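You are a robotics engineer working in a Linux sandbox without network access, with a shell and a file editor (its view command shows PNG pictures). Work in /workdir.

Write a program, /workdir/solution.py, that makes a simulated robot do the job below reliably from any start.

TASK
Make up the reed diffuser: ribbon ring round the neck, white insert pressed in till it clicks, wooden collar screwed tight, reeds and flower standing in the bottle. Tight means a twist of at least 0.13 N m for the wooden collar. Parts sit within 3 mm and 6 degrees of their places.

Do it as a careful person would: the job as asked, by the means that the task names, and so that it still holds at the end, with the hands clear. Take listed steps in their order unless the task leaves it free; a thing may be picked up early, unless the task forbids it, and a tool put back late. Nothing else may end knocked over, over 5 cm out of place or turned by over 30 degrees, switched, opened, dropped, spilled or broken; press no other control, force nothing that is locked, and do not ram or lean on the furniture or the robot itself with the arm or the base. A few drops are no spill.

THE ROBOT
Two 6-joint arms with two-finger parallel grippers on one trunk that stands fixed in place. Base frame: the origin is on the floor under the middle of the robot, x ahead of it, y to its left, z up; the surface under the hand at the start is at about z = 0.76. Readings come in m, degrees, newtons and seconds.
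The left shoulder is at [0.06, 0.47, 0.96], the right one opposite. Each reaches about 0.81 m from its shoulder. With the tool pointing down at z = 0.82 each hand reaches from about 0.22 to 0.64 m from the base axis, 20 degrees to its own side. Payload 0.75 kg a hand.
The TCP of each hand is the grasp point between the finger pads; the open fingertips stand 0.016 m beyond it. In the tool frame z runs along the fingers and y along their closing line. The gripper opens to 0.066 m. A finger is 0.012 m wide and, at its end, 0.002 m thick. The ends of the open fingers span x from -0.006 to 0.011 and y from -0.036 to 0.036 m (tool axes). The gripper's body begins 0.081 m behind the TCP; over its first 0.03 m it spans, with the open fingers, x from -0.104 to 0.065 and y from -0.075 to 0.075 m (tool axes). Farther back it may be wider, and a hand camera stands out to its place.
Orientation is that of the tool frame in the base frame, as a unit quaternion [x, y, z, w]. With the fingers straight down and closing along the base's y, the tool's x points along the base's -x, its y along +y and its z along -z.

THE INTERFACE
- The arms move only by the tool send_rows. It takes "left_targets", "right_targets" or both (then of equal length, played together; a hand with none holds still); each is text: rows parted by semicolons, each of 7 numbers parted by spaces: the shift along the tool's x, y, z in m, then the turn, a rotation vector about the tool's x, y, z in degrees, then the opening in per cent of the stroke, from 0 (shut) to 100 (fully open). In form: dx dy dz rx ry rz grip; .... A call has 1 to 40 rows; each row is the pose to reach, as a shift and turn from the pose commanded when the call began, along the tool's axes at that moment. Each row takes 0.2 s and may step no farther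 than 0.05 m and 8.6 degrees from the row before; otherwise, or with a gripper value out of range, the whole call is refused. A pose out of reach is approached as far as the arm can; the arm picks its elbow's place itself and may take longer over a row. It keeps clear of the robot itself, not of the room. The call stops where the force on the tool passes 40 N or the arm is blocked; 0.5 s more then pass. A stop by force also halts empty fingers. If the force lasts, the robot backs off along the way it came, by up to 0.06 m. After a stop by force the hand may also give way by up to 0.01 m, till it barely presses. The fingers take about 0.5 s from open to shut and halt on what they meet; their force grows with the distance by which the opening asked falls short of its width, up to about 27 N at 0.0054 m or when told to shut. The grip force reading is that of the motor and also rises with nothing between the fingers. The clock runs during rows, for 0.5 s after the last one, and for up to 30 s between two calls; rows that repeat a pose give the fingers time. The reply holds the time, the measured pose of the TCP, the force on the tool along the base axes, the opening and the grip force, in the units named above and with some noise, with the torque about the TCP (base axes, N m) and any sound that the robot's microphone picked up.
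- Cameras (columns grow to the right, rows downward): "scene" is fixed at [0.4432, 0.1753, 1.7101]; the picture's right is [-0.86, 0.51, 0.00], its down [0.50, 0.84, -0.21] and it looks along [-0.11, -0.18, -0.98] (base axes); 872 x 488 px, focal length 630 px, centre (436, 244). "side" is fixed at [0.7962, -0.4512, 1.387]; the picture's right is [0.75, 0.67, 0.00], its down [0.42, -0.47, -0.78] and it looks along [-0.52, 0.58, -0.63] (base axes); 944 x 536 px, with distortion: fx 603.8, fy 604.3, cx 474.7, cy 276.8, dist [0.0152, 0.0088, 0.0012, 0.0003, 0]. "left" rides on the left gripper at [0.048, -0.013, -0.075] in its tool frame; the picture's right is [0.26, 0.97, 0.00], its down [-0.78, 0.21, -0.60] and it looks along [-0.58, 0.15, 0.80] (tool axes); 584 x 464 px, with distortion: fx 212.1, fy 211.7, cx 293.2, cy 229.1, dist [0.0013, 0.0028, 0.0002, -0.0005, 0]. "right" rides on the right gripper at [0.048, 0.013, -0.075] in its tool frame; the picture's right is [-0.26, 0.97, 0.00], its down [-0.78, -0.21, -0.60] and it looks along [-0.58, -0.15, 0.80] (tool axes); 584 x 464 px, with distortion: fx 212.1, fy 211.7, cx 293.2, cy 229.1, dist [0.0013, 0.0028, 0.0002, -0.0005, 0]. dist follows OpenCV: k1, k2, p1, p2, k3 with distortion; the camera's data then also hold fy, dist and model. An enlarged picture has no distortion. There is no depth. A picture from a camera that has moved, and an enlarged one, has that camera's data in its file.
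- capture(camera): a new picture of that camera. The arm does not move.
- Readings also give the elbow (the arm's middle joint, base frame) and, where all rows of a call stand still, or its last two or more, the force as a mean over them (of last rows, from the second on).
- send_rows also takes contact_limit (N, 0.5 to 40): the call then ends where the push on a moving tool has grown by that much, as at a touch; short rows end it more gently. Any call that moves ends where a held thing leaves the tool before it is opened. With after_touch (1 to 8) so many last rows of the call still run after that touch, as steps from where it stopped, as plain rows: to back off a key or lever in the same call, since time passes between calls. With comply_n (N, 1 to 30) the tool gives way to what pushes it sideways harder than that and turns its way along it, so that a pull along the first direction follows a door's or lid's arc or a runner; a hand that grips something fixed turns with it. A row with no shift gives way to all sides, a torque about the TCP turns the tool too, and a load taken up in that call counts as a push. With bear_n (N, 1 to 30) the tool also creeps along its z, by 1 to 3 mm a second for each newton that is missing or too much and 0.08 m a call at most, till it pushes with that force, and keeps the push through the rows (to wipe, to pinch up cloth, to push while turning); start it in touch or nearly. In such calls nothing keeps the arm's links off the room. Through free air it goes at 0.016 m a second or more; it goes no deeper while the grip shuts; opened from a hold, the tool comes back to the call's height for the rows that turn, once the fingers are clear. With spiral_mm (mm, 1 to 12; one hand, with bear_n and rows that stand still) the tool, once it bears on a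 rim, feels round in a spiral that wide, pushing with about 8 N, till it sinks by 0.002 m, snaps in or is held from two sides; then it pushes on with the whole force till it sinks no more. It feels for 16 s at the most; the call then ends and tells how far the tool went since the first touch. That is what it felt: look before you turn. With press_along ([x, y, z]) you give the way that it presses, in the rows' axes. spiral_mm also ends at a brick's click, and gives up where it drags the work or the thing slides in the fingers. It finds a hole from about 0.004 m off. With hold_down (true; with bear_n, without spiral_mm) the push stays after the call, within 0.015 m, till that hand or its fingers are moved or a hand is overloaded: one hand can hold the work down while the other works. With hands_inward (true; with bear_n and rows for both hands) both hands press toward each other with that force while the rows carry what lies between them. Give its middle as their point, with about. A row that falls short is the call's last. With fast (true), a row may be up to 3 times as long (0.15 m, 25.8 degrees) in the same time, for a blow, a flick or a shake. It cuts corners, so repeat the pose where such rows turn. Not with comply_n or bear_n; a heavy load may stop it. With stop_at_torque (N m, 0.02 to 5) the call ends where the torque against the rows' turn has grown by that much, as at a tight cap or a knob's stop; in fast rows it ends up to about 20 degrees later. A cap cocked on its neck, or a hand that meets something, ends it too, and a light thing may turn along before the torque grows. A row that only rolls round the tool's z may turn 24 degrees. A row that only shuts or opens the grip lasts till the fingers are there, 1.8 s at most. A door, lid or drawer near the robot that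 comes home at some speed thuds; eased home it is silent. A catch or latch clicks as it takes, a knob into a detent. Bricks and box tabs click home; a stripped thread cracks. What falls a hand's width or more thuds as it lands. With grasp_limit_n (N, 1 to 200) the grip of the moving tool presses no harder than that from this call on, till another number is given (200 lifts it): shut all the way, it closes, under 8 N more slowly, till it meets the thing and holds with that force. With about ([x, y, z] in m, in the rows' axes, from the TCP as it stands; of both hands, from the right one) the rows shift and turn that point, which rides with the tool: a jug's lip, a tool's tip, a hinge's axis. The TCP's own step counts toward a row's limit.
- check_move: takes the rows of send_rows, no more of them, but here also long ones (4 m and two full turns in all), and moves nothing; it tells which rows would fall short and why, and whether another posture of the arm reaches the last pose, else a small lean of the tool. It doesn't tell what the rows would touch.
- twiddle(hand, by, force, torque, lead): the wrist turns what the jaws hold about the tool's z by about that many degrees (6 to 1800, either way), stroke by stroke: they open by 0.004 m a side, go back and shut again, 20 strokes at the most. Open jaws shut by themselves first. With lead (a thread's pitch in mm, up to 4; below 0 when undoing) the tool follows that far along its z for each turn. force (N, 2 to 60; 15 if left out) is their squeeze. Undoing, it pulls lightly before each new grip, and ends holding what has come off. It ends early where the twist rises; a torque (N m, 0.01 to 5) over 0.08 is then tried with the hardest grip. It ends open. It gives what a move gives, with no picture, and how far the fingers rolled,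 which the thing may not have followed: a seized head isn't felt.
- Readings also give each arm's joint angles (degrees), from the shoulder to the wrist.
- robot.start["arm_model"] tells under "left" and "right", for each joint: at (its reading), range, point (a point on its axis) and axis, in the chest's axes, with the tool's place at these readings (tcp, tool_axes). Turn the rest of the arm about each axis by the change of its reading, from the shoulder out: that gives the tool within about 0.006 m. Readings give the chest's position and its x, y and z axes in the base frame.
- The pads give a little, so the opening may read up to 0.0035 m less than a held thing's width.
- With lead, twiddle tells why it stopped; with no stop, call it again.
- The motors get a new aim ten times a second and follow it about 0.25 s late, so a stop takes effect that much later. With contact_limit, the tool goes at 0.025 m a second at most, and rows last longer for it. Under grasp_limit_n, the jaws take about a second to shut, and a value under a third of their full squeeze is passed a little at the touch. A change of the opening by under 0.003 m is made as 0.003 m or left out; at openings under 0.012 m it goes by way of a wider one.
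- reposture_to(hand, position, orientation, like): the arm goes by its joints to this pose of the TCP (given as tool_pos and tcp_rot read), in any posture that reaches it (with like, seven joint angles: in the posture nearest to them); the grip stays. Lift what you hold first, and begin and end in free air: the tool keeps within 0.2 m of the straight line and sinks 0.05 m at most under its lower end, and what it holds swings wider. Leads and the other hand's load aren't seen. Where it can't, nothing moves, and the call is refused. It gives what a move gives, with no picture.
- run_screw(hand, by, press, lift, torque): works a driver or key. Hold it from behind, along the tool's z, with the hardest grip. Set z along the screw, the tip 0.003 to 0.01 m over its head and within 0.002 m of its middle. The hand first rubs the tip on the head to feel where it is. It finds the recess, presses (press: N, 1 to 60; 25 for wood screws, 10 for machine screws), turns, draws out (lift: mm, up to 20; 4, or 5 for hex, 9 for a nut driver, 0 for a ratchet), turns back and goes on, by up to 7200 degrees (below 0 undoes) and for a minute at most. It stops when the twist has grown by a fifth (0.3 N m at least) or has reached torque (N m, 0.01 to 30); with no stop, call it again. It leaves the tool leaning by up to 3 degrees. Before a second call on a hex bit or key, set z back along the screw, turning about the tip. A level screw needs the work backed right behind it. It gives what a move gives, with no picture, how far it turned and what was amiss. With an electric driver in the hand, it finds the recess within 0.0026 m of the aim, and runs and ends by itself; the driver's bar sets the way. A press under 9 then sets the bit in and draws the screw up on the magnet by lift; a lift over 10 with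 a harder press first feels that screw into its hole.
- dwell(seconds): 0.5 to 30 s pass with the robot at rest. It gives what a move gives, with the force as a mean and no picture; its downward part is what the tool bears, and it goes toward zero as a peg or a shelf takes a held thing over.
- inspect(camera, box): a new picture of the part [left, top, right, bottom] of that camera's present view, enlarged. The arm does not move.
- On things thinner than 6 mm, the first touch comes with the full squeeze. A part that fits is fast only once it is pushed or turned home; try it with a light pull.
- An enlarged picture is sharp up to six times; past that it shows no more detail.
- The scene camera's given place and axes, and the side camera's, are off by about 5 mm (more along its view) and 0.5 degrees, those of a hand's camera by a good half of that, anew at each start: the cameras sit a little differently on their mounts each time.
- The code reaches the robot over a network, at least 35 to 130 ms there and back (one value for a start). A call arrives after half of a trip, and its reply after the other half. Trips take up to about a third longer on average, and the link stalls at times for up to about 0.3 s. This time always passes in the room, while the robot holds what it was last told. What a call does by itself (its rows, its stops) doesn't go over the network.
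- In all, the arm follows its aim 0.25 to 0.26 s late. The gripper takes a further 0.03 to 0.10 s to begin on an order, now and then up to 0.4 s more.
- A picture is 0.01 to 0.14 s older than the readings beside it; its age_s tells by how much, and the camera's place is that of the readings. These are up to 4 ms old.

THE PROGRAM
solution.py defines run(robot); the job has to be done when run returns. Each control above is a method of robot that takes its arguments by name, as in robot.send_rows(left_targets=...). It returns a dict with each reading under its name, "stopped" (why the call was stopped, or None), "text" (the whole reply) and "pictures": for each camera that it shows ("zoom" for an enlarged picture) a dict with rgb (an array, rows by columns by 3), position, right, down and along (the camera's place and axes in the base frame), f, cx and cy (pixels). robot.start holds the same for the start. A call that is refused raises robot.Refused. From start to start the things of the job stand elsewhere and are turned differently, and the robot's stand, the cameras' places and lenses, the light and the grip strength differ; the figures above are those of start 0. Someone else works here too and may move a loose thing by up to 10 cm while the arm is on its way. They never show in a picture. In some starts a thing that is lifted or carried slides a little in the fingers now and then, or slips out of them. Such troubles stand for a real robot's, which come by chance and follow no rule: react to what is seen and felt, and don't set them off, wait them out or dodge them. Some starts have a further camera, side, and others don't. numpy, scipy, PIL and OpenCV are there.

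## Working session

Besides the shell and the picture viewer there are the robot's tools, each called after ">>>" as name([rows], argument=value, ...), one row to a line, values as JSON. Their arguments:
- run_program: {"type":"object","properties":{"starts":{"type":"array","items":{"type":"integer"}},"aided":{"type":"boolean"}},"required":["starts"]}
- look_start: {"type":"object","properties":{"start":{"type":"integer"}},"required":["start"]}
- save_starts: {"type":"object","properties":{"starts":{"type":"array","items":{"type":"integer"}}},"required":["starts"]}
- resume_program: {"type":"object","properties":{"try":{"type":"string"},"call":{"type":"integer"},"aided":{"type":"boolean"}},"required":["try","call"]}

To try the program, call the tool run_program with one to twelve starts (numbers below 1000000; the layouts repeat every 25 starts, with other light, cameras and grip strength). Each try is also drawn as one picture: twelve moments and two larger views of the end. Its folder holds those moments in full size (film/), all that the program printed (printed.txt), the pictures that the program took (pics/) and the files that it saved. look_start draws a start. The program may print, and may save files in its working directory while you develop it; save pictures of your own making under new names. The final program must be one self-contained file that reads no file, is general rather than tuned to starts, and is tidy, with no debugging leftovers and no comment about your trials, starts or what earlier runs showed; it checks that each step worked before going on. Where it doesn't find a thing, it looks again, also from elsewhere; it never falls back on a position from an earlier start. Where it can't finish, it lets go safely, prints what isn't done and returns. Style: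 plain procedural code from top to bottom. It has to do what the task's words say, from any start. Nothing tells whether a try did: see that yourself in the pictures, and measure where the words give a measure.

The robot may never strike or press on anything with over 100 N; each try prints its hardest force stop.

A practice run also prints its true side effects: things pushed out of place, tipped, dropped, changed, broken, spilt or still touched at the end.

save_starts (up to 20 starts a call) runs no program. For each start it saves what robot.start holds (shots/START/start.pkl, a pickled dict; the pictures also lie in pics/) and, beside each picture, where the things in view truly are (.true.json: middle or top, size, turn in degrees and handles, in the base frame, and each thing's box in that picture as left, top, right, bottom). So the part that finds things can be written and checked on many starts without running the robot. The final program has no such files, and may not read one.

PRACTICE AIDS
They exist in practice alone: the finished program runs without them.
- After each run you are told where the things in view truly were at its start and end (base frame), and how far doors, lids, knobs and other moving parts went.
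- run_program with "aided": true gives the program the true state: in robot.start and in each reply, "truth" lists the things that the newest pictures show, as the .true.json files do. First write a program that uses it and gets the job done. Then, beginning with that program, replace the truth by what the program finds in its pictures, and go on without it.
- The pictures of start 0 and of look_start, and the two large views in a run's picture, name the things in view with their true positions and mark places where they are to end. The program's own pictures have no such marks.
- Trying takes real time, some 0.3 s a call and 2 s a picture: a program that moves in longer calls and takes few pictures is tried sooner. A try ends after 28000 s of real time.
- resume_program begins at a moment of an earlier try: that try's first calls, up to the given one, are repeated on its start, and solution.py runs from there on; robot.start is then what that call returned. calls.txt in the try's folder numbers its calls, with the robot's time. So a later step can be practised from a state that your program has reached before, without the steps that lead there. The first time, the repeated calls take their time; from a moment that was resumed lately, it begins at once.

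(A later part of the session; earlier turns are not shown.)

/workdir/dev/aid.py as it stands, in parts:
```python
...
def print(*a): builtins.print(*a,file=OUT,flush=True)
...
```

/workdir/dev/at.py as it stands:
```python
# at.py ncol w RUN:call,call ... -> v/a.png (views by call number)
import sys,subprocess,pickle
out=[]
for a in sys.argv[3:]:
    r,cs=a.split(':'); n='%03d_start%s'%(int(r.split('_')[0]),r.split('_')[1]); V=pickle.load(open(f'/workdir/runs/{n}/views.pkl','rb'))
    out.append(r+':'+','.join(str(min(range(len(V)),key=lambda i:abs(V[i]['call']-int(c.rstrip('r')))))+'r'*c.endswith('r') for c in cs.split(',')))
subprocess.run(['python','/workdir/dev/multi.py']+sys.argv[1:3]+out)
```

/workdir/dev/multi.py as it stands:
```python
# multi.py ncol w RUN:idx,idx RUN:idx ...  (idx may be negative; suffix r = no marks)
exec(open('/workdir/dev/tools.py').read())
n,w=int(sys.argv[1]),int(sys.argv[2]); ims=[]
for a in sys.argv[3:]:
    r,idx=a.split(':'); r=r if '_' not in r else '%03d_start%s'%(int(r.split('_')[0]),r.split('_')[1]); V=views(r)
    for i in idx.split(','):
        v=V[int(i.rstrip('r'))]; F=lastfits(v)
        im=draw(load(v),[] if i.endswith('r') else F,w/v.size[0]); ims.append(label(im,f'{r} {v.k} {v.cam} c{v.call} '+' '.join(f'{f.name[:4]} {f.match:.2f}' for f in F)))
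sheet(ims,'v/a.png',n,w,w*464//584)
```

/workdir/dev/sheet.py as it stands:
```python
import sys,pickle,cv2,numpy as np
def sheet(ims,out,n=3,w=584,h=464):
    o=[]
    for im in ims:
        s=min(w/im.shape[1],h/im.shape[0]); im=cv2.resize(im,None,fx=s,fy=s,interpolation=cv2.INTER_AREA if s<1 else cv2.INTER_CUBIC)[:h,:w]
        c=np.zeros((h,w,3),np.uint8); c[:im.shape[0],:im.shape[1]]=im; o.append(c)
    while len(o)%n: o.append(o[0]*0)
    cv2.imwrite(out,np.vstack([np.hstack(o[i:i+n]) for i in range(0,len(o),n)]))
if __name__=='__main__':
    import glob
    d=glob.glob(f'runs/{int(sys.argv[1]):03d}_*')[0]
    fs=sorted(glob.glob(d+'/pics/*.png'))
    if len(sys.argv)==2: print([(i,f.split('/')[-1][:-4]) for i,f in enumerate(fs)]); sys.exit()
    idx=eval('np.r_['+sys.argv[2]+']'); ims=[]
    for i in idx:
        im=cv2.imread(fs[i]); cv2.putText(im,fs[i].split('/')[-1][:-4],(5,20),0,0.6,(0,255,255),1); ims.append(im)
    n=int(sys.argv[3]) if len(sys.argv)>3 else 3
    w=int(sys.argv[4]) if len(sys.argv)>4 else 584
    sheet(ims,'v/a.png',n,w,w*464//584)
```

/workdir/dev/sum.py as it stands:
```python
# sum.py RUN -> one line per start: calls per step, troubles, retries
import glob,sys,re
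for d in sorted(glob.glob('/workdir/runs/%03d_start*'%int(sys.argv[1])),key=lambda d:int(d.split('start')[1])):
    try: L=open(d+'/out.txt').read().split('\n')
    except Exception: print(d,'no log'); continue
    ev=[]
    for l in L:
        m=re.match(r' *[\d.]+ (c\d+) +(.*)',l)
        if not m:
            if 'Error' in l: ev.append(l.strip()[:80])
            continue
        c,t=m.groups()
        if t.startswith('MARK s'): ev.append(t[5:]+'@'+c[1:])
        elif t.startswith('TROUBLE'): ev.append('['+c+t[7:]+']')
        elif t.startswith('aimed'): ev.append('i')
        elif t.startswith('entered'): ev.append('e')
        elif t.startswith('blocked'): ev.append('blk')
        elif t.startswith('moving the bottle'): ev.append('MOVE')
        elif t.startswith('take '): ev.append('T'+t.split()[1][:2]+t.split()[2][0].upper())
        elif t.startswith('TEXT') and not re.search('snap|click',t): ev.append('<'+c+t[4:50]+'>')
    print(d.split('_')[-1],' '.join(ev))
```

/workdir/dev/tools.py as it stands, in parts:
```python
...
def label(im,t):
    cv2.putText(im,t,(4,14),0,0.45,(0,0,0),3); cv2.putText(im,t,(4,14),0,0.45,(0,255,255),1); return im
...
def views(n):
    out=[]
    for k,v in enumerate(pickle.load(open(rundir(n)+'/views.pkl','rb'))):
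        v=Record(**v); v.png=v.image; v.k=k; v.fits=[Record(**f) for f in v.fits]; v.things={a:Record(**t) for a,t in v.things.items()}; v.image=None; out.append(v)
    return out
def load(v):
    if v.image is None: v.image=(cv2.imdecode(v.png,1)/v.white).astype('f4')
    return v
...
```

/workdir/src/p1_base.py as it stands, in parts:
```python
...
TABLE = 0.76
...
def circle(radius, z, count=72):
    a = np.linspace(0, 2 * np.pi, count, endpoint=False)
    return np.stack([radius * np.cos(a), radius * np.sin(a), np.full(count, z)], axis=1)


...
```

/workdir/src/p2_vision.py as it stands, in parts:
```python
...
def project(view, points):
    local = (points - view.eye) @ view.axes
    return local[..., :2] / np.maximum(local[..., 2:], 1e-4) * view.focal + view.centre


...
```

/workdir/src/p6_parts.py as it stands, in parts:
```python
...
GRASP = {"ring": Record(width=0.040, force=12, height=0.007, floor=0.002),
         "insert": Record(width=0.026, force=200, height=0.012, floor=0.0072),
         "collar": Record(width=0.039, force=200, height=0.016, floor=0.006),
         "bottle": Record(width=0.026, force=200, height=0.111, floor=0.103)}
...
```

>>> run_program(starts=[27,28,30,31,34,35,36,37,40,42], aided=true)

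```text
start 27: the program ran to its end; ended at 967 s after 800 calls; force stops 0; side effects: none; picture: runs/076_start27/film.png
truly, at the start (base frame, m): diffuser bottle middle [0.442, 0.08, 0.819], turned 37.0 degrees; ribbon ring middle [0.345, 0.209, 0.764], turned -168.0 degrees; reed middle [0.308, 0.047, 0.859], turned -89.0 degrees; reed middle [0.31, -0.028, 0.859], turned -89.0 degrees; reed middle [0.36, 0.049, 0.859], turned -89.0 degrees; wood flower middle [0.446, 0.246, 0.771], turned -168.0 degrees; neck insert middle [0.391, -0.13, 0.766], turned 104.0 degrees; wooden collar middle [0.249, 0.109, 0.772], turned 96.0 degrees; reed block middle [0.335, 0.01, 0.777], turned -89.0 degrees; tape roll middle [0.611, -0.23, 0.769], turned -90.0 degrees; tape backing middle [0.524, -0.336, 0.76], its own corners [[0.56, -0.316, 0.76], [0.486, -0.32, 0.76], [0.488, -0.356, 0.76], [0.563, -0.352, 0.76]], 100% lying open; fern gift bow middle [0.603, 0.291, 0.986], turned -88.0 degrees; 25 dollar price card middle [0.65, -0.173, 0.761], its own corners [[0.643, -0.123, 0.76], [0.61, -0.205, 0.76], [0.657, -0.224, 0.76], [0.691, -0.142, 0.76]], 100% lying open; 35 dollar price card middle [0.655, -0.178, 0.762], its own corners [[0.643, -0.129, 0.761], [0.619, -0.214, 0.761], [0.668, -0.228, 0.76], [0.692, -0.143, 0.761]], 100% lying open; fern gift bag front handle middle [0.621, 0.295, 1.003], turned -88.0 degrees; 50 dollar price card middle [0.66, -0.184, 0.762], its own corners [[0.644, -0.135, 0.762], [0.626, -0.222, 0.761], [0.676, -0.232, 0.76], [0.694, -0.145, 0.761]], 100% lying open
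truly, at the end (base frame, m): diffuser bottle middle [0.444, 0.082, 0.819], turned 36.0 degrees; ribbon ring middle [0.442, 0.085, 0.856], turned -150.0 degrees; reed middle [0.446, 0.087, 0.867], turned -26.0 degrees; reed middle [0.448, 0.08, 0.866], turned 149.0 degrees; reed middle [0.44, 0.085, 0.866], turned -150.0 degrees; wood flower middle [0.441, 0.078, 0.89], turned 139.0 degrees; neck insert middle [0.444, 0.082, 0.874], turned -30.0 degrees; wooden collar middle [0.444, 0.082, 0.875], turned -124.0 degrees; fern gift bow middle [0.603, 0.291, 0.986], turned -88.0 degrees; 25 dollar hang tag middle [0.238, 0.387, 0.76], turned 177.0 degrees; fern gift bag front handle middle [0.621, 0.295, 1.003], turned -88.0 degrees; 35 dollar hang tag middle [0.392, 0.348, 0.76], turned 175.0 degrees; fern gift bag back handle middle [0.667, 0.3, 1.009], turned -90.0 degrees; 50 dollar hang tag middle [0.449, 0.343, 0.76], turned 178.0 degrees; bottle cap middle [0.644, 0.334, 0.914], turned -83.0 degrees; tape backing middle [0.524, -0.336, 0.76], its own corners [[0.56, -0.316, 0.76], [0.486, -0.32, 0.76], [0.488, -0.356, 0.76], [0.563, -0.352, 0.76]], 100% lying open
Trouble: the reed doesn't go into the bottle.
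end 966.9 800

start 28: the program ran to its end; ended at 876 s after 735 calls; force stops 0; side effects: none; picture: runs/076_start28/film.png
truly, at the start (base frame, m): diffuser bottle middle [0.407, 0.048, 0.819], turned 131.0 degrees; ribbon ring middle [0.565, -0.2, 0.764], turned -129.0 degrees; reed middle [0.439, -0.097, 0.859], turned -90.0 degrees; reed middle [0.439, -0.173, 0.859], turned -90.0 degrees; reed middle [0.491, -0.097, 0.859], turned -90.0 degrees; wood flower middle [0.392, -0.219, 0.768], turned 70.0 degrees; neck insert middle [0.518, 0.173, 0.766], turned -140.0 degrees; wooden collar middle [0.58, -0.107, 0.772], turned 11.0 degrees; 25 dollar hang tag middle [0.388, 0.237, 0.76], turned 177.0 degrees; 35 dollar hang tag middle [0.445, 0.237, 0.76], turned 180.0 degrees; 50 dollar hang tag middle [0.502, 0.237, 0.76], turned -177.0 degrees; reed block middle [0.465, -0.135, 0.777], turned -90.0 degrees; fern gift bow middle [0.753, 0.141, 0.986], turned -88.0 degrees
truly, at the end (base frame, m): diffuser bottle middle [0.403, 0.049, 0.819], turned 131.0 degrees; ribbon ring middle [0.406, 0.051, 0.856], turned 125.0 degrees; reed middle [0.407, 0.047, 0.866], turned -129.0 degrees; reed middle [0.408, 0.052, 0.866], turned 109.0 degrees; reed middle [0.398, 0.051, 0.867], turned -96.0 degrees; wood flower middle [0.403, 0.051, 0.89], turned -152.0 degrees; neck insert middle [0.403, 0.049, 0.874], turned -164.0 degrees; wooden collar middle [0.403, 0.049, 0.875], turned 50.0 degrees; 25 dollar hang tag middle [0.388, 0.237, 0.76], turned 177.0 degrees
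end 876.3 735

start 30: the program ran to its end; ended at 873 s after 740 calls; force stops 0; side effects: none; picture: runs/076_start30/film.png
truly, at the start (base frame, m): diffuser bottle middle [0.392, 0.064, 0.819], turned -24.0 degrees; ribbon ring middle [0.448, -0.183, 0.764], turned -112.0 degrees; reed middle [0.3, -0.128, 0.859], turned -81.0 degrees; reed middle [0.311, -0.202, 0.859], turned -81.0 degrees; reed middle [0.351, -0.12, 0.859], turned -81.0 degrees; wood flower middle [0.269, 0.028, 0.768], turned 151.0 degrees; neck insert middle [0.461, -0.086, 0.766], turned 145.0 degrees; wooden collar middle [0.438, 0.139, 0.772], turned -162.0 degrees; 35 dollar hang tag middle [0.345, 0.237, 0.76], turned 180.0 degrees; 50 dollar hang tag middle [0.402, 0.237, 0.76], turned -177.0 degrees; 25 dollar hang tag middle [0.288, 0.237, 0.76], turned 177.0 degrees; fern gift bow middle [0.653, 0.141, 0.986], turned -88.0 degrees; reed block middle [0.331, -0.161, 0.777], turned -81.0 degrees; fern gift bag front handle middle [0.671, 0.145, 1.003], turned -88.0 degrees; clear cap middle [0.7, 0.109, 0.934], turned -85.0 degrees; packed bath pouf middle [0.646, 0.167, 0.815], turned -86.0 degrees
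truly, at the end (base frame, m): diffuser bottle middle [0.393, 0.066, 0.819], turned -23.0 degrees; ribbon ring middle [0.395, 0.069, 0.856], turned 146.0 degrees; reed middle [0.389, 0.068, 0.866], turned -33.0 degrees; reed middle [0.396, 0.069, 0.867], turned 130.0 degrees; reed middle [0.397, 0.064, 0.866], turned 154.0 degrees; wood flower middle [0.395, 0.063, 0.89], turned 88.0 degrees; neck insert middle [0.393, 0.066, 0.874], turned 55.0 degrees; wooden collar middle [0.393, 0.066, 0.875], turned -129.0 degrees; tape backing middle [0.574, -0.486, 0.76], its own corners [[0.61, -0.466, 0.76], [0.536, -0.47, 0.76], [0.538, -0.506, 0.76], [0.613, -0.502, 0.76]], 100% lying open; 35 dollar hang tag middle [0.345, 0.237, 0.76], turned 180.0 degrees; 25 dollar hang tag middle [0.288, 0.237, 0.76], turned 177.0 degrees; 50 dollar hang tag middle [0.402, 0.237, 0.76], turned -177.0 degrees
end 873.0 740

start 31: the program ran to its end; ended at 829 s after 712 calls; force stops 0; side effects: none; picture: runs/076_start31/film.png
truly, at the start (base frame, m): diffuser bottle middle [0.383, 0.117, 0.819], turned -62.0 degrees; ribbon ring middle [0.44, 0.237, 0.764], turned -108.0 degrees; reed middle [0.432, -0.006, 0.859], turned -118.0 degrees; reed middle [0.397, -0.072, 0.859], turned -118.0 degrees; reed middle [0.478, -0.03, 0.859], turned -118.0 degrees; wood flower middle [0.448, 0.022, 0.772], turned 77.0 degrees; neck insert middle [0.291, -0.083, 0.766], turned -175.0 degrees; wooden collar middle [0.348, 0.192, 0.772], turned 165.0 degrees; reed block middle [0.437, -0.051, 0.777], turned -118.0 degrees; 25 dollar hang tag middle [0.288, 0.337, 0.76], turned 177.0 degrees; 35 dollar hang tag middle [0.345, 0.337, 0.76], turned 180.0 degrees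; fern gift bow middle [0.653, 0.241, 0.986], turned -88.0 degrees; 50 dollar hang tag middle [0.402, 0.337, 0.76], turned -177.0 degrees; fern gift bag front handle middle [0.671, 0.245, 1.003], turned -88.0 degrees; tape backing middle [0.574, -0.386, 0.76], its own corners [[0.61, -0.366, 0.76], [0.536, -0.37, 0.76], [0.538, -0.406, 0.76], [0.613, -0.402, 0.76]], 100% lying open
truly, at the end (base frame, m): diffuser bottle middle [0.38, 0.118, 0.819], turned -63.0 degrees; ribbon ring middle [0.377, 0.121, 0.856], turned -128.0 degrees; reed middle [0.379, 0.114, 0.866], turned -125.0 degrees; reed middle [0.384, 0.116, 0.866], turned -172.0 degrees; reed middle [0.382, 0.12, 0.866], turned -169.0 degrees; wood flower middle [0.375, 0.116, 0.889], turned 156.0 degrees; neck insert middle [0.38, 0.118, 0.874], turned -153.0 degrees; wooden collar middle [0.38, 0.118, 0.875], turned -158.0 degrees; 35 dollar hang tag middle [0.345, 0.337, 0.76], turned 180.0 degrees; 25 dollar hang tag middle [0.288, 0.337, 0.76], turned 177.0 degrees; 50 dollar hang tag middle [0.402, 0.337, 0.76], turned -177.0 degrees; fern gift bow middle [0.653, 0.241, 0.986], turned -88.0 degrees; fern gift bag front handle middle [0.671, 0.245, 1.003], turned -88.0 degrees; tape backing middle [0.574, -0.386, 0.76], its own corners [[0.61, -0.366, 0.76], [0.536, -0.37, 0.76], [0.538, -0.406, 0.76], [0.613, -0.402, 0.76]], 100% lying open
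end 829.2 712

start 34: the program ran to its end; ended at 910 s after 756 calls; force stops 0; side effects: none; picture: runs/076_start34/film.png
truly, at the start (base frame, m): diffuser bottle middle [0.315, 0.109, 0.819], turned -98.0 degrees; ribbon ring middle [0.247, 0.03, 0.764], turned -141.0 degrees; reed middle [0.335, -0.082, 0.859], turned -71.0 degrees; reed middle [0.36, -0.153, 0.859], turned -71.0 degrees; reed middle [0.385, -0.065, 0.859], turned -71.0 degrees; wood flower middle [0.243, -0.12, 0.772], turned -168.0 degrees; neck insert middle [0.377, 0.06, 0.766], turned -33.0 degrees; wooden collar middle [0.264, 0.185, 0.772], turned -175.0 degrees; reed block middle [0.372, -0.109, 0.777], turned -71.0 degrees; fern gift bow middle [0.603, 0.191, 0.986], turned -88.0 degrees; 35 dollar hang tag middle [0.295, 0.287, 0.76], turned 180.0 degrees; 25 dollar hang tag middle [0.238, 0.287, 0.76], turned 177.0 degrees; 50 dollar hang tag middle [0.352, 0.287, 0.76], turned -177.0 degrees; fern gift bag front handle middle [0.621, 0.195, 1.003], turned -88.0 degrees; fern gift bag back handle middle [0.667, 0.2, 1.009], turned -90.0 degrees; bottle cap middle [0.644, 0.234, 0.914], turned -83.0 degrees
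truly, at the end (base frame, m): diffuser bottle middle [0.322, 0.014, 0.819], turned -102.0 degrees; ribbon ring middle [0.319, 0.013, 0.856], turned -44.0 degrees; reed middle [0.325, 0.01, 0.866], turned -67.0 degrees; reed middle [0.325, 0.015, 0.866], turned -161.0 degrees; reed middle [0.323, 0.02, 0.867], turned -103.0 degrees; wood flower middle [0.319, 0.013, 0.889], turned 87.0 degrees; neck insert middle [0.322, 0.014, 0.874], turned 75.0 degrees; wooden collar middle [0.322, 0.014, 0.875], turned 172.0 degrees; tape backing middle [0.524, -0.436, 0.76], its own corners [[0.56, -0.416, 0.76], [0.486, -0.42, 0.76], [0.488, -0.456, 0.76], [0.563, -0.452, 0.76]], 100% lying open; 50 dollar hang tag middle [0.352, 0.287, 0.76], turned -177.0 degrees; 35 dollar hang tag middle [0.295, 0.287, 0.76], turned 180.0 degrees; 25 dollar hang tag middle [0.238, 0.287, 0.76], turned 177.0 degrees; fern gift bow middle [0.603, 0.191, 0.986], turned -88.0 degrees; fern gift bag front handle middle [0.621, 0.195, 1.003], turned -88.0 degrees; fern gift bag back handle middle [0.667, 0.2, 1.009], turned -90.0 degrees
end 909.6 756

start 35: the program ran to its end; ended at 982 s after 833 calls; force stops 0; side effects: none; picture: runs/076_start35/film.png
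truly, at the start (base frame, m): diffuser bottle middle [0.481, -0.008, 0.819], turned -59.0 degrees; ribbon ring middle [0.343, -0.029, 0.764], turned 79.0 degrees; reed middle [0.415, -0.133, 0.859], turned -91.0 degrees; reed middle [0.415, -0.208, 0.859], turned -91.0 degrees; reed middle [0.467, -0.133, 0.859], turned -91.0 degrees; wood flower middle [0.579, -0.283, 0.772], turned 151.0 degrees; neck insert middle [0.282, -0.038, 0.766], turned -138.0 degrees; wooden collar middle [0.287, -0.136, 0.772], turned -133.0 degrees; 25 dollar hang tag middle [0.288, 0.137, 0.76], turned 177.0 degrees; 35 dollar hang tag middle [0.345, 0.137, 0.76], turned 180.0 degrees; reed block middle [0.441, -0.171, 0.777], turned -91.0 degrees; 50 dollar hang tag middle [0.402, 0.137, 0.76], turned -177.0 degrees; fern gift bow middle [0.653, 0.041, 0.986], turned -88.0 degrees; fern gift bag front handle middle [0.671, 0.045, 1.003], turned -88.0 degrees; fern gift bag back handle middle [0.717, 0.05, 1.009], turned -90.0 degrees; packed bath pouf middle [0.646, 0.067, 0.815], turned -86.0 degrees
truly, at the end (base frame, m): diffuser bottle middle [0.439, -0.041, 0.819], turned -77.0 degrees; ribbon ring middle [0.438, -0.045, 0.856], turned -24.0 degrees; reed middle [0.438, -0.038, 0.866], turned -72.0 degrees; reed middle [0.434, -0.04, 0.866], turned 136.0 degrees; reed middle [0.444, -0.044, 0.866], turned 96.0 degrees; wood flower middle [0.44, -0.04, 0.889], turned 68.0 degrees; neck insert middle [0.439, -0.041, 0.874], turned -146.0 degrees; wooden collar middle [0.439, -0.041, 0.875], turned -128.0 degrees; tape backing middle [0.574, -0.586, 0.76], its own corners [[0.61, -0.566, 0.76], [0.536, -0.57, 0.76], [0.538, -0.606, 0.76], [0.613, -0.602, 0.76]], 100%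 lying open
end 982.1 833

start 36: the program ran to its end; ended at 897 s after 745 calls; force stops 0; side effects: none; picture: runs/076_start36/film.png
truly, at the start (base frame, m): diffuser bottle middle [0.439, 0.058, 0.819], turned -175.0 degrees; ribbon ring middle [0.349, 0.101, 0.764], turned -93.0 degrees; reed middle [0.354, -0.026, 0.859], turned -76.0 degrees; reed middle [0.372, -0.098, 0.859], turned -76.0 degrees; reed middle [0.404, -0.013, 0.859], turned -76.0 degrees; wood flower middle [0.426, -0.216, 0.772], turned 118.0 degrees; neck insert middle [0.289, 0.054, 0.766], turned -56.0 degrees; wooden collar middle [0.467, 0.155, 0.772], turned -180.0 degrees; reed block middle [0.388, -0.056, 0.777], turned -76.0 degrees; 35 dollar hang tag middle [0.345, 0.237, 0.76], turned 180.0 degrees; 25 dollar hang tag middle [0.288, 0.237, 0.76], turned 177.0 degrees; 50 dollar hang tag middle [0.402, 0.237, 0.76], turned -177.0 degrees; fern gift bow middle [0.653, 0.141, 0.986], turned -88.0 degrees; fern gift bag front handle middle [0.671, 0.145, 1.003], turned -88.0 degrees; fern gift bag back handle middle [0.717, 0.15, 1.009], turned -90.0 degrees; packed bath pouf middle [0.646, 0.167, 0.815], turned -86.0 degrees
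truly, at the end (base frame, m): diffuser bottle middle [0.302, 0.066, 0.819], turned -172.0 degrees; ribbon ring middle [0.3, 0.068, 0.856], turned -142.0 degrees; reed middle [0.301, 0.061, 0.866], turned -104.0 degrees; reed middle [0.297, 0.066, 0.866], turned -139.0 degrees; reed middle [0.303, 0.068, 0.866], turned -99.0 degrees; wood flower middle [0.306, 0.064, 0.89], turned 81.0 degrees; neck insert middle [0.302, 0.066, 0.874], turned -21.0 degrees; wooden collar middle [0.302, 0.066, 0.875], turned 159.0 degrees; tape backing middle [0.574, -0.486, 0.76], its own corners [[0.61, -0.466, 0.76], [0.536, -0.47, 0.76], [0.538, -0.506, 0.76], [0.613, -0.502, 0.76]], 100% lying open; 35 dollar hang tag middle [0.345, 0.237, 0.76], turned 180.0 degrees; 25 dollar hang tag middle [0.288, 0.237, 0.76], turned 177.0 degrees; 50 dollar hang tag middle [0.402, 0.237, 0.76], turned -177.0 degrees
end 896.6 745

start 37: the program ran to its end; ended at 1099 s after 884 calls; force stops 0; side effects: none; picture: runs/076_start37/film.png
truly, at the start (base frame, m): diffuser bottle middle [0.358, 0.033, 0.819], turned -54.0 degrees; ribbon ring middle [0.425, -0.094, 0.764], turned -51.0 degrees; reed middle [0.284, -0.046, 0.859], turned -87.0 degrees; reed middle [0.289, -0.121, 0.859], turned -87.0 degrees; reed middle [0.336, -0.043, 0.859], turned -87.0 degrees; wood flower middle [0.335, -0.2, 0.771], turned -87.0 degrees; neck insert middle [0.432, 0.021, 0.766], turned -172.0 degrees; wooden collar middle [0.417, 0.13, 0.772], turned -68.0 degrees; reed block middle [0.312, -0.082, 0.777], turned -87.0 degrees; fern gift bow middle [0.603, 0.191, 0.986], turned -88.0 degrees; 50 dollar hang tag middle [0.353, 0.287, 0.76], turned -177.0 degrees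; 35 dollar hang tag middle [0.295, 0.287, 0.76], turned 180.0 degrees; 25 dollar hang tag middle [0.238, 0.287, 0.76], turned 177.0 degrees; fern gift bag front handle middle [0.621, 0.195, 1.003], turned -88.0 degrees; clear cap middle [0.65, 0.159, 0.934], turned -86.0 degrees; fern gift bag back handle middle [0.667, 0.2, 1.009], turned -90.0 degrees
truly, at the end (base frame, m): diffuser bottle middle [0.359, 0.032, 0.819], turned -53.0 degrees; ribbon ring middle [0.358, 0.028, 0.856], turned 2.0 degrees; reed middle [0.354, 0.032, 0.866], turned -45.0 degrees; reed middle [0.358, 0.035, 0.866], turned 109.0 degrees; reed middle [0.363, 0.033, 0.867], turned 126.0 degrees; wood flower middle [0.359, 0.035, 0.888], turned 16.0 degrees; neck insert middle [0.359, 0.032, 0.874], turned -73.0 degrees; wooden collar middle [0.359, 0.032, 0.875], turned -144.0 degrees; tape backing middle [0.524, -0.436, 0.76], its own corners [[0.56, -0.416, 0.76], [0.486, -0.42, 0.76], [0.488, -0.456, 0.76], [0.563, -0.452, 0.76]], 100% lying open; 50 dollar hang tag middle [0.353, 0.287, 0.76], turned -177.0 degrees; 35 dollar hang tag middle [0.295, 0.287, 0.76], turned 180.0 degrees; 25 dollar hang tag middle [0.238, 0.287, 0.76], turned 177.0 degrees; fern gift bow middle [0.603, 0.191, 0.986], turned -88.0 degrees; fern gift bag front handle middle [0.621, 0.195, 1.003], turned -88.0 degrees
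Trouble: the ring doesn't sit right on the bottle.
end 1098.8 884

start 40: the program ran to its end; ended at 1587 s after 1325 calls; force stops 0; side effects: none; picture: runs/076_start40/film.png
truly, at the start (base frame, m): diffuser bottle middle [0.371, 0.121, 0.819], turned 86.0 degrees; ribbon ring middle [0.371, 0.237, 0.764], turned -16.0 degrees; reed middle [0.433, 0.121, 0.859], turned -86.0 degrees; reed middle [0.437, 0.046, 0.859], turned -86.0 degrees; reed middle [0.485, 0.124, 0.859], turned -86.0 degrees; wood flower middle [0.464, 0.299, 0.771], turned -165.0 degrees; neck insert middle [0.576, 0.146, 0.766], turned 162.0 degrees; wooden collar middle [0.566, 0.067, 0.772], turned 44.0 degrees; reed block middle [0.461, 0.085, 0.777], turned -86.0 degrees; 25 dollar hang tag middle [0.388, 0.437, 0.76], turned 177.0 degrees; 35 dollar hang tag middle [0.445, 0.437, 0.76], turned 180.0 degrees; fern gift bow middle [0.753, 0.341, 0.986], turned -88.0 degrees; 50 dollar hang tag middle [0.503, 0.437, 0.76], turned -177.0 degrees; fern gift bag front handle middle [0.771, 0.345, 1.003], turned -88.0 degrees; fern gift bag back handle middle [0.817, 0.35, 1.009], turned -90.0 degrees; clear cap middle [0.8, 0.309, 0.934], turned -86.0 degrees
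truly, at the end (base frame, m): diffuser bottle middle [0.357, 0.108, 0.819], turned 83.0 degrees; ribbon ring middle [0.361, 0.108, 0.856], turned 88.0 degrees; reed middle [0.354, 0.107, 0.867], turned 70.0 degrees; reed middle [0.358, 0.106, 0.865], turned -72.0 degrees; reed middle [0.362, 0.11, 0.866], turned -145.0 degrees; wood flower middle [0.359, 0.106, 0.888], turned 111.0 degrees; neck insert middle [0.357, 0.108, 0.874], turned -131.0 degrees; wooden collar middle [0.357, 0.108, 0.875], turned -57.0 degrees; 25 dollar hang tag middle [0.388, 0.437, 0.76], turned 177.0 degrees; 35 dollar hang tag middle [0.445, 0.437, 0.76], turned 180.0 degrees; 50 dollar hang tag middle [0.503, 0.437, 0.76], turned -177.0 degrees
Trouble: the left hand was stopped in row 4 (left hand): the held thing left the tool; the commanded pose is now the measured one.
Trouble: the insert doesn't sit right on the bottle.
Trouble: the insert doesn't find the bore.
Trouble: the reed has slipped in the fingers.
Trouble: the reed has slipped in the fingers.
end 1587.4 1325

start 42: the program ran to its end; ended at 594 s after 515 calls; force stops 0; side effects: none; picture: runs/076_start42/film.png
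truly, at the start (base frame, m): diffuser bottle middle [0.27, 0.05, 0.819], turned 137.0 degrees; ribbon ring middle [0.471, 0.111, 0.764], turned -15.0 degrees; reed middle [0.365, -0.04, 0.859], turned -104.0 degrees; reed middle [0.348, -0.113, 0.859], turned -104.0 degrees; reed middle [0.416, -0.052, 0.859], turned -104.0 degrees; wood flower middle [0.399, -0.288, 0.772], turned 70.0 degrees; neck insert middle [0.394, 0.038, 0.766], turned 73.0 degrees; wooden collar middle [0.447, 0.042, 0.772], turned -177.0 degrees; reed block middle [0.382, -0.082, 0.777], turned -104.0 degrees; 25 dollar hang tag middle [0.288, 0.237, 0.76], turned 177.0 degrees; 35 dollar hang tag middle [0.345, 0.237, 0.76], turned 180.0 degrees; 50 dollar hang tag middle [0.402, 0.237, 0.76], turned -177.0 degrees; fern gift bow middle [0.653, 0.141, 0.986], turned -88.0 degrees; fern gift bag front handle middle [0.671, 0.145, 1.003], turned -88.0 degrees; fern gift bag back handle middle [0.717, 0.15, 1.009], turned -90.0 degrees; bottle cap middle [0.694, 0.184, 0.914], turned -83.0 degrees
truly, at the end (base frame, m): diffuser bottle middle [0.266, 0.049, 0.819], turned 140.0 degrees; ribbon ring middle [0.266, 0.045, 0.856], turned 18.0 degrees; reed middle [0.365, -0.04, 0.859], turned -104.0 degrees; reed middle [0.348, -0.113, 0.859], turned -104.0 degrees; reed middle [0.416, -0.052, 0.859], turned -104.0 degrees; wood flower middle [0.399, -0.288, 0.772], turned 70.0 degrees; neck insert middle [0.341, 0.048, 0.766], turned -122.0 degrees; wooden collar middle [0.447, 0.042, 0.772], turned -177.0 degrees; tape backing middle [0.574, -0.486, 0.76], its own corners [[0.61, -0.466, 0.76], [0.536, -0.47, 0.76], [0.538, -0.506, 0.76], [0.613, -0.502, 0.76]], 100% lying open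; 35 dollar hang tag middle [0.345, 0.237, 0.76], turned 180.0 degrees; 25 dollar hang tag middle [0.288, 0.237, 0.76], turned 177.0 degrees; 50 dollar hang tag middle [0.402, 0.237, 0.76], turned -177.0 degrees
Trouble: the hand missed the insert.
Trouble: the hand missed the insert.
Trouble: the hand missed the insert.
Trouble: the hand missed the insert.
Trouble: the hand missed the insert.
Trouble: the hand missed the insert.
Trouble: the hand missed the insert.
Trouble: the left hand was stopped in row 4 (left hand): the held thing left the tool; the commanded pose is now the measured one.
Trouble: the hand can't hold the insert over the bottle.
Trouble: the hand missed the insert.
FAILED the insert
end 594.3 515
```

```bash
cd /workdir && python dev/sum.py 76 | cut -c1-600; grep -vE "line_up|travel|calib|survey (bottle|collar|block|flower)|TRUE (ring|collar|flower|reeds|bottle)|CMP" runs/076_start42/out.txt | awk '{c=substr($2,2)+0} c>=100' | head -70 | cut -c1-150
```

```text
start27 s1@52 s2@52 TriL e e s3@100 TinR TinL i s4@196 s5@217 s6@217 TcoL e s7@259 s8@412 T1R blk blk blk blk blk blk blk [c486 the reed doesn't go into the bottle] T3R T2R s9@719 TflL s10@796
start28 s1@50 s2@50 TriR e e s3@128 TinL i s4@200 s5@222 s6@222 TcoR e s7@268 s8@414 T1R T2R T3R s9@655 TflR s10@731
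start30 s1@50 s2@50 TriR e s3@97 TinR TinL i s4@205 s5@227 s6@227 TcoL e s7@268 s8@417 T1R T2R T3R s9@660 TflL s10@736
start31 s1@50 s2@50 TriL e e s3@101 TinL i s4@165 s5@187 s6@187 TcoL e e s7@226 s8@381 T1R T3L T2R s9@623 TflL s10@708
start34 s1@50 MOVE TboL s2@76 TflL TriR e s3@145 TinL i s4@215 s5@239 s6@239 TcoL e e s7@290 s8@439 T3L T1R T2R s9@677 TflL s10@752
start35 s1@54 MOVE TboR s2@90 TriR e s3@134 TinR i i i s4@278 s5@308 s6@308 TcoR e e s7@363 s8@513 T1R T2R T3R s9@750 TflR s10@829
start36 s1@52 MOVE TboL s2@91 TriL e e s3@140 TinL i s4@207 s5@228 MOVE TboL s6@257 TcoL e e s7@304 s8@435 T2L T3L T1L s9@661 TflR s10@741
start37 s1@50 s2@50 TriR e [c92 the ring doesn't sit right on the bottle] s3@121 TinL i s4@194 s5@223 s6@223 TcoL e s7@277 s8@442 T1R T2R T3R s9@684 TflR blk blk blk blk s10@880
start40 s1@50 MOVE TboL <c69 left stopped in row 4 (left hand): the held t> [c69 the left hand was stopped in row 4 (left hand): the held thing left the tool; the commanded pose is now the measured one] s2@82 TriL e e s3@130 TinL i [c215 the insert doesn't sit right on the bottle] i i i i i i [c551 the insert doesn't find the bore] TinL i i s4@682 s5@702 s6@702 TcoL e <c756 left left hand out of reach, approached as fa> s7@759 s8@933 T1L T2L [c1044 the reed has slipped in the fingers] [c1058 the reed has slipped in the fingers] T3L TreL s9@1239 TflL s10@1321
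start42 s1@50 s2@50 TriL e e s3@102 TinL [c116 the hand missed the insert] TinL [c141 the hand missed the insert] TinL [c166 the hand missed the insert] TinL [c193 the hand missed the insert] TinL [c217 the hand missed the insert] TinL [c243 the hand missed the insert] TinL [c268 the hand missed the insert] TinL <c295 left stopped in row 4 (left hand): the held t> [c295 the left hand was stopped in row 4 (left hand): the held thing left the tool; the commanded pose is now the measured one] TinL TinL i i [c483 the hand can't hold the insert over the bottle] TinL [c510 the hand missed the insert
 146.0 c101    seen bottle [-0.3  0.3] 0.73
 146.0 c102    on neck ring 0.69 [0.5 0.1 0.5] [ 0.6 -0.4]
 146.0 c102 MARK s3
 146.0 c102 STEP the insert
 146.0 c102 take insert left [  48.   52.   60.   11.   71. -104.] 10 1.56
 150.7 c105    seen insert [ 2.3 -0.5] 0.88
 157.0 c111    seen insert [-0.3  0.7] 0.83
 161.0 c115    at grasp [ 0.8362 -0.1126  0.6963] -0.7
 162.0 c116    opening 0.0043
 162.0 c116 TROUBLE the hand missed the insert
 162.0 c117    TRUE insert [0.397  0.03   0.7655] yaw 106.0 tilt 45
 162.0 c117 MARK t1
 171.3 c124    survey insert [0.3876 0.0192 0.76  ] 
 171.3 c128 take insert left [46. 52. 61. 22. 68. 84.] 20 1.74
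 181.2 c131    seen insert [1.6 1.4] 0.89
 184.7 c136    seen insert [-0.4  0.5] 0.9
 188.8 c140    at grasp [-0.422  -0.2402  0.3224] -0.5
 189.8 c141    opening 0.0
 189.8 c141 TROUBLE the hand missed the insert
 189.8 c142    TRUE insert [0.388  0.021  0.7595] yaw 105.0 tilt 0
 189.8 c142 MARK t2
 198.0 c149    survey insert [0.387  0.0197 0.76  ] 
 198.0 c153 take insert left [46. 52. 61. 22. 68. 84.] 20 1.74
 207.4 c156    seen insert [1.5 1.8] 0.88
 210.0 c160    seen insert [-0.2  0.1] 0.87
 215.2 c165    at grasp [-1.2798  2.1593  0.7023] 0.6
 216.5 c166    opening 0.0
 216.5 c166 TROUBLE the hand missed the insert
 216.5 c167    TRUE insert [0.388  0.021  0.7595] yaw 105.0 tilt 0
 216.5 c167 MARK t3
 224.0 c174    survey insert [0.3869 0.0197 0.76  ] 
 224.0 c178 take insert left [46. 52. 61. 22. 68. 84.] 20 1.74
 232.9 c181    seen insert [1.5 0.9] 0.88
 237.8 c186    seen insert [-0.   0.8] 0.88
 244.1 c192    at grasp [-1.585   1.1036  1.1865] -0.3
 245.0 c193    opening 0.0
 245.0 c193 TROUBLE the hand missed the insert
 245.0 c194    TRUE insert [0.387  0.021  0.7595] yaw 105.0 tilt 0
 245.0 c194 MARK t4
 252.9 c201    survey insert [0.3872 0.0195 0.76  ] 
 252.9 c205 take insert left [46. 52. 61. 22. 68. 84.] 20 1.74
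 262.7 c208    seen insert [1.2 1.4] 0.86
 267.3 c213    seen insert [0.2 0.6] 0.88
 270.2 c216    at grasp [-0.5271  0.2285  1.0316] -0.2
 271.1 c217    opening 0.0
 271.1 c217 TROUBLE the hand missed the insert
 271.1 c218    TRUE insert [0.387  0.021  0.7595] yaw 105.0 tilt 0
 271.1 c218 MARK t5
 278.9 c225    survey insert [0.3869 0.0192 0.76  ] 
 278.9 c229 take insert left [46. 57. 52. 20. 77. 72.] 20 1.61
 287.0 c232    seen insert [1.9 1. ] 0.85
 290.2 c236    seen insert [-0.1  0.9] 0.87
 296.8 c242    at grasp [ 0.2729  1.6559 -0.7516] 1.1
 297.8 c243    opening 0.0
 297.8 c243 TROUBLE the hand missed the insert
 297.8 c244    TRUE insert [0.398  0.042  0.7595] yaw -15.0 tilt 0
 297.8 c244 MARK t6
 306.0 c251    survey insert [0.3978 0.041  0.76  ] 
 306.0 c254 take insert left [  48.   54.   56.   10.   75. -118.] 10 1.4
 316.1 c257    seen insert [ 2.5 -0.9] 0.88
 321.6 c262    seen insert [-0.6  0.5] 0.86
 327.6 c267    at grasp [-1.4761  2.8681  0.1624] 0.7
 328.5 c268    opening 0.0
 328.5 c268 TROUBLE the hand missed the insert
 328.5 c269    TRUE insert [0.391  0.045  0.7605] yaw -31.0 tilt 1
 328.5 c269 MARK t7
 338.1 c276    survey insert [0.3896 0.045  0.76  ] 
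 338.1 c279 take insert left [52. 49. 66.  0. 66. 69.] 0 1.66
 346.8 c282    seen insert [0.4 0.3] 0.93
 353.8 c289    seen insert [0.6 0.5] 0.92
```

```bash
cd /workdir && grep calib runs/076_start42/out.txt | sed -n '7p;14p' | cut -c1-200; cat > v/t8.py <<'EOF'
exec(open('/workdir/dev/tools.py').read())
for d in sorted(glob.glob('/workdir/runs/07[26]_start*')):
    n=d.split('/')[-1]; out=[]
    for v in views(n):
        if v.cam!='scene' and v.call>50 and v.tool[0][2]<0.85 and v.opening>0.035:
            fs=[f for f in v.fits if f.name in ('ring','insert','collar')]
            if fs and fs[-1].match>0.6 and abs(fs[-1].place[2]-TABLE)<0.02 and v.opening>GRASP[fs[-1].name].width+0.008:
                f=fs[-1]; out.append('%s%s%s%.1f'%(f.name[0],v.cam[0].upper(),'^' if v.tool[0][2]>0.82 else ':',(f.place[2]-TABLE)*1000))
    print(n[4:],' '.join(out[:22]))
EOF
python v/t8.py; python dev/at.py 3 600 76_42:111,136,160
```

```text
  44.2 c27    calib n 29 res [0.7 1.3 1.8] err [[4.1, 2.7], [3.8, 2.7], [3.7, 2.9], [3.9, 2.1]]
  84.9 c42    calib n 55 res [0.8 1.4 1.8] err [[0.4, -1.1], [-0.6, -0.6], [-0.6, -0.8], [-0.6, -0.3]]
start19 rR^-1.5 rR:-1.3 rR^1.1 rL^-2.2 rL:-2.0 iL^-2.0 iL:-2.0 iL^-1.0 iL^0.7 iL:0.8 cL^-1.8 cL:-1.8
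start25 rR^-3.6 rR:-4.0 rR^-0.5 rL^-2.8 rL:-2.9 iL^0.1 iL:-0.1 cL^-2.3 cL:-2.5
start26 rR^-2.7 rR:-2.6 iR^0.8 iR:0.4 cL^-0.6 cL:-0.7
start29 rL^-2.7 rL:-2.4 iL^0.4 iL:0.1 cR^-0.9 cR:-0.6 cR^-1.3 cL^-2.9 cL:-2.7
start32 rL^-1.4 rL:-1.4 rL^-2.3 rR^-5.3 rR:-4.1 iR^0.2 iR:-0.6 cL^-1.4 cL:-1.3 cL^-1.2 cR^-3.3 cR:-3.2
start33 rL^-1.8 rL:-1.5
start38 rR^-1.0 rR:-1.1 rR:-1.0 rL^-3.3 rL:-3.1 iR^1.6 iR:1.1 cL^-2.4 cL:-2.5
start39 rL^-2.7 rL:-2.4 iL^0.2 iL:0.3 cR^-1.5 cR:-1.3
start41 rL^-2.3 rL:-1.7 iR^2.8 iR:2.1 iR:2.3 iL^1.3 iL:1.1 cL^-1.5 cL:-1.3
start43 rL^-0.8 rL:-0.3 rL^-1.7 rR^-1.9 rR:-1.5 iR^-1.1 iR:-0.9 cL^-0.2 cL:0.0 cL^-1.2 cR^-1.6 cR:-1.2
start27 rL^-1.4 rL:-1.4 iR^1.2 iR:1.0 iR^0.4 iL^2.9 iL:2.4 cL^-0.2 cL:-0.3
start28 rR^-0.5 rR:-0.7 iL^2.3 iL:1.8 cR^-1.5 cR:-0.8
start30 rR^-1.8 rR:-1.4 iR^1.4 iR:1.2 iR^2.4 iL^1.5 iL:1.2 cL^-1.8 cL:-2.0
start31 rL^0.9 rL:0.9 iL^3.6 iL:3.3 cL^1.2 cL:1.2
start34 rR^-2.0 rR:-1.6 iL^1.2 iL:0.9 cL^-1.2 cL:-0.9
start35 rR^-0.5 rR:-0.8 iR^2.5 iR:2.3 cR^0.1 cR:0.4
start36 rL^-0.8 rL:-0.8 iL^1.7 iL:1.2 cL^-0.3 cL:-0.3
start37 rR^-2.0 rR:-1.8 iL^-0.5 iL:-0.8 cL^-2.1 cL:-2.0
start40 rL^-0.5 rL:-0.5 iL^3.0 iL:2.6 iL^2.5 iL^2.6 iL:2.1 cL^0.8 cL:0.9
start42 rL^-1.8 rL:-2.2 iL^1.6 iL:0.4 iL^0.8 iL:1.0 iL^1.1 iL:0.8 iL^1.4 iL:0.9 iL^0.5 iL:1.0 iL^0.7 iL:1.3 iL^1.0 iL:0.8 iL^1.1 iL:1.1 iL^1.3 iL:-0.6 iL^3.0 iL^3.0
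```

View /workdir/v/a.png

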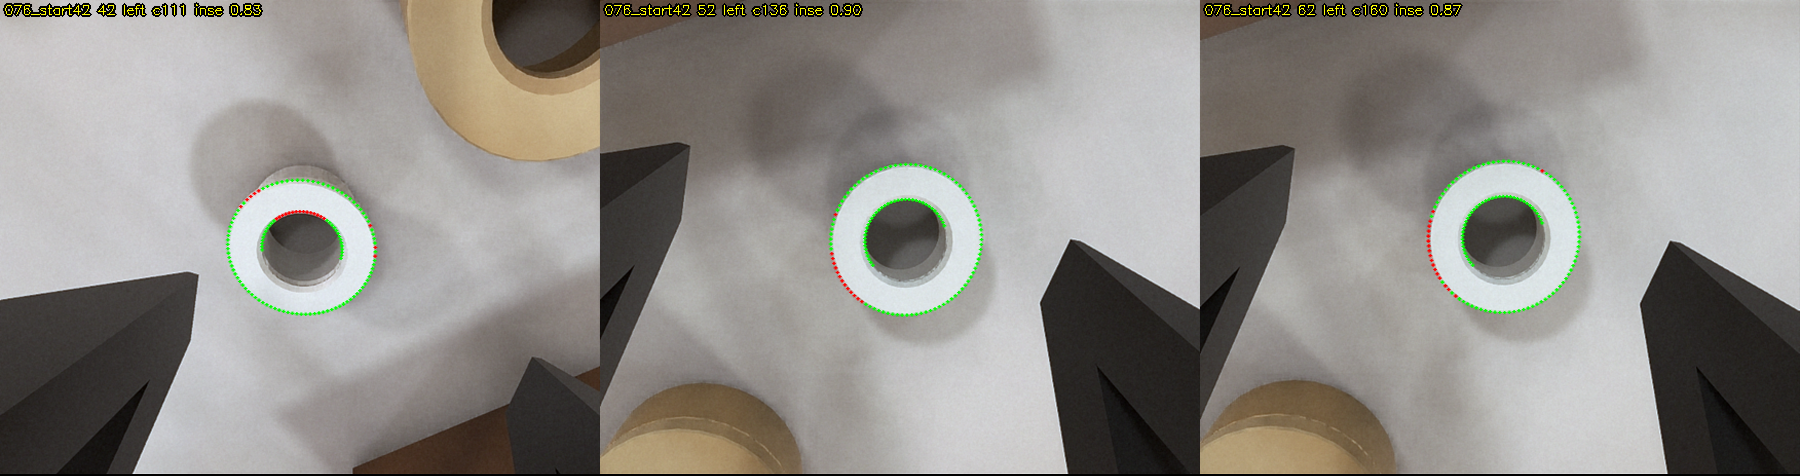

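```bash
cd /workdir && cat > v/t9.py <<'EOF'
exec(open('/workdir/dev/tools.py').read())
D=[]
for d in sorted(glob.glob('/workdir/runs/07[26]_start*')+glob.glob('/workdir/runs/06[37]_start*')):
    n=d.split('/')[-1]; V=views(n)
    cell=pickle.load(open(glob.glob(d+'/cell_s1_*')[0],'rb'))
    for arm in cell.arms:
        vs=[load(v) for v in V if v.cam==arm.side and v.call<45 and v.focal[0]<260]
        D.append(dict(n=n,side=arm.side,imgs=[v.image.mean(axis=2).astype('f2') for v in vs],focal=vs[0].focal,centre=vs[0].centre,mount=arm.mount,errors=arm.errors,opening=vs[0].opening))
pickle.dump(D,open('/workdir/v/tips.pkl','wb')); print(len(D))
T=[]
for d in [x for x in D if x['n'] in ('076_start42','076_start31','072_start25')]:
    im=np.max(d['imgs'],axis=0).astype('f4'); v=Record(eye=d['mount'][0],axes=d['mount'][1],focal=d['focal'],centre=d['centre'])
    print(d['n'],d['side'],len(d['imgs']),d['opening'],np.round(d['errors'][11:14]*1000,1),np.round(d['errors'][14:]*57.3,2),np.round(d['mount'][0]*1000,1))
    for s in (-1,1):
        P=project(v,np.array([[x,s*y,0.016] for x in (-0.006,0.006) for y in (0.033,0.035)])); c=P.mean(0)
        k=4; w=cv2.warpAffine(np.clip(im*170,0,255).astype('u1'),np.array([[k,0,150-c[0]*k],[0,k,150-c[1]*k]],float),(300,300),flags=cv2.INTER_CUBIC); w=cv2.cvtColor(w,cv2.COLOR_GRAY2BGR)
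        for p in P: cv2.circle(w,tuple(np.round((p-c)*k+150).astype(int)),2,(0,0,255),-1)
        T.append(label(w,d['n'][4:]+d['side']))
cv2.imwrite('/workdir/v/a.png',np.vstack([np.hstack(T[i:i+4]) for i in range(0,12,4)]))
EOF
python v/t9.py
```

```text
64
072_start25 left 7 0.0659 [-0.1  0.3  1.8] [ 0.05  0.03 -0.03] [ 48.5 -13.7 -74.6]
072_start25 right 7 0.0659 [ 2.1 -0.7 -0.9] [0.26 0.16 0.02] [ 48.1  12.  -74.5]
076_start31 left 7 0.0659 [-4.8  1.9  6.7] [ 0.04 -0.05  0.01] [ 47.6 -13.  -74.6]
076_start31 right 7 0.0659 [-1.3 -1.3 -0.8] [-0.15  0.07  0.07] [ 47.9  12.8 -74.3]
076_start42 left 7 0.0659 [-1.6  0.5 -0.1] [-0.01  0.05  0.02] [ 48.8 -12.3 -74.6]
076_start42 right 7 0.0659 [ 0.6  0.9 -0.2] [ 0.18 -0.11 -0.01] [ 48.9  12.9 -74.5]
```

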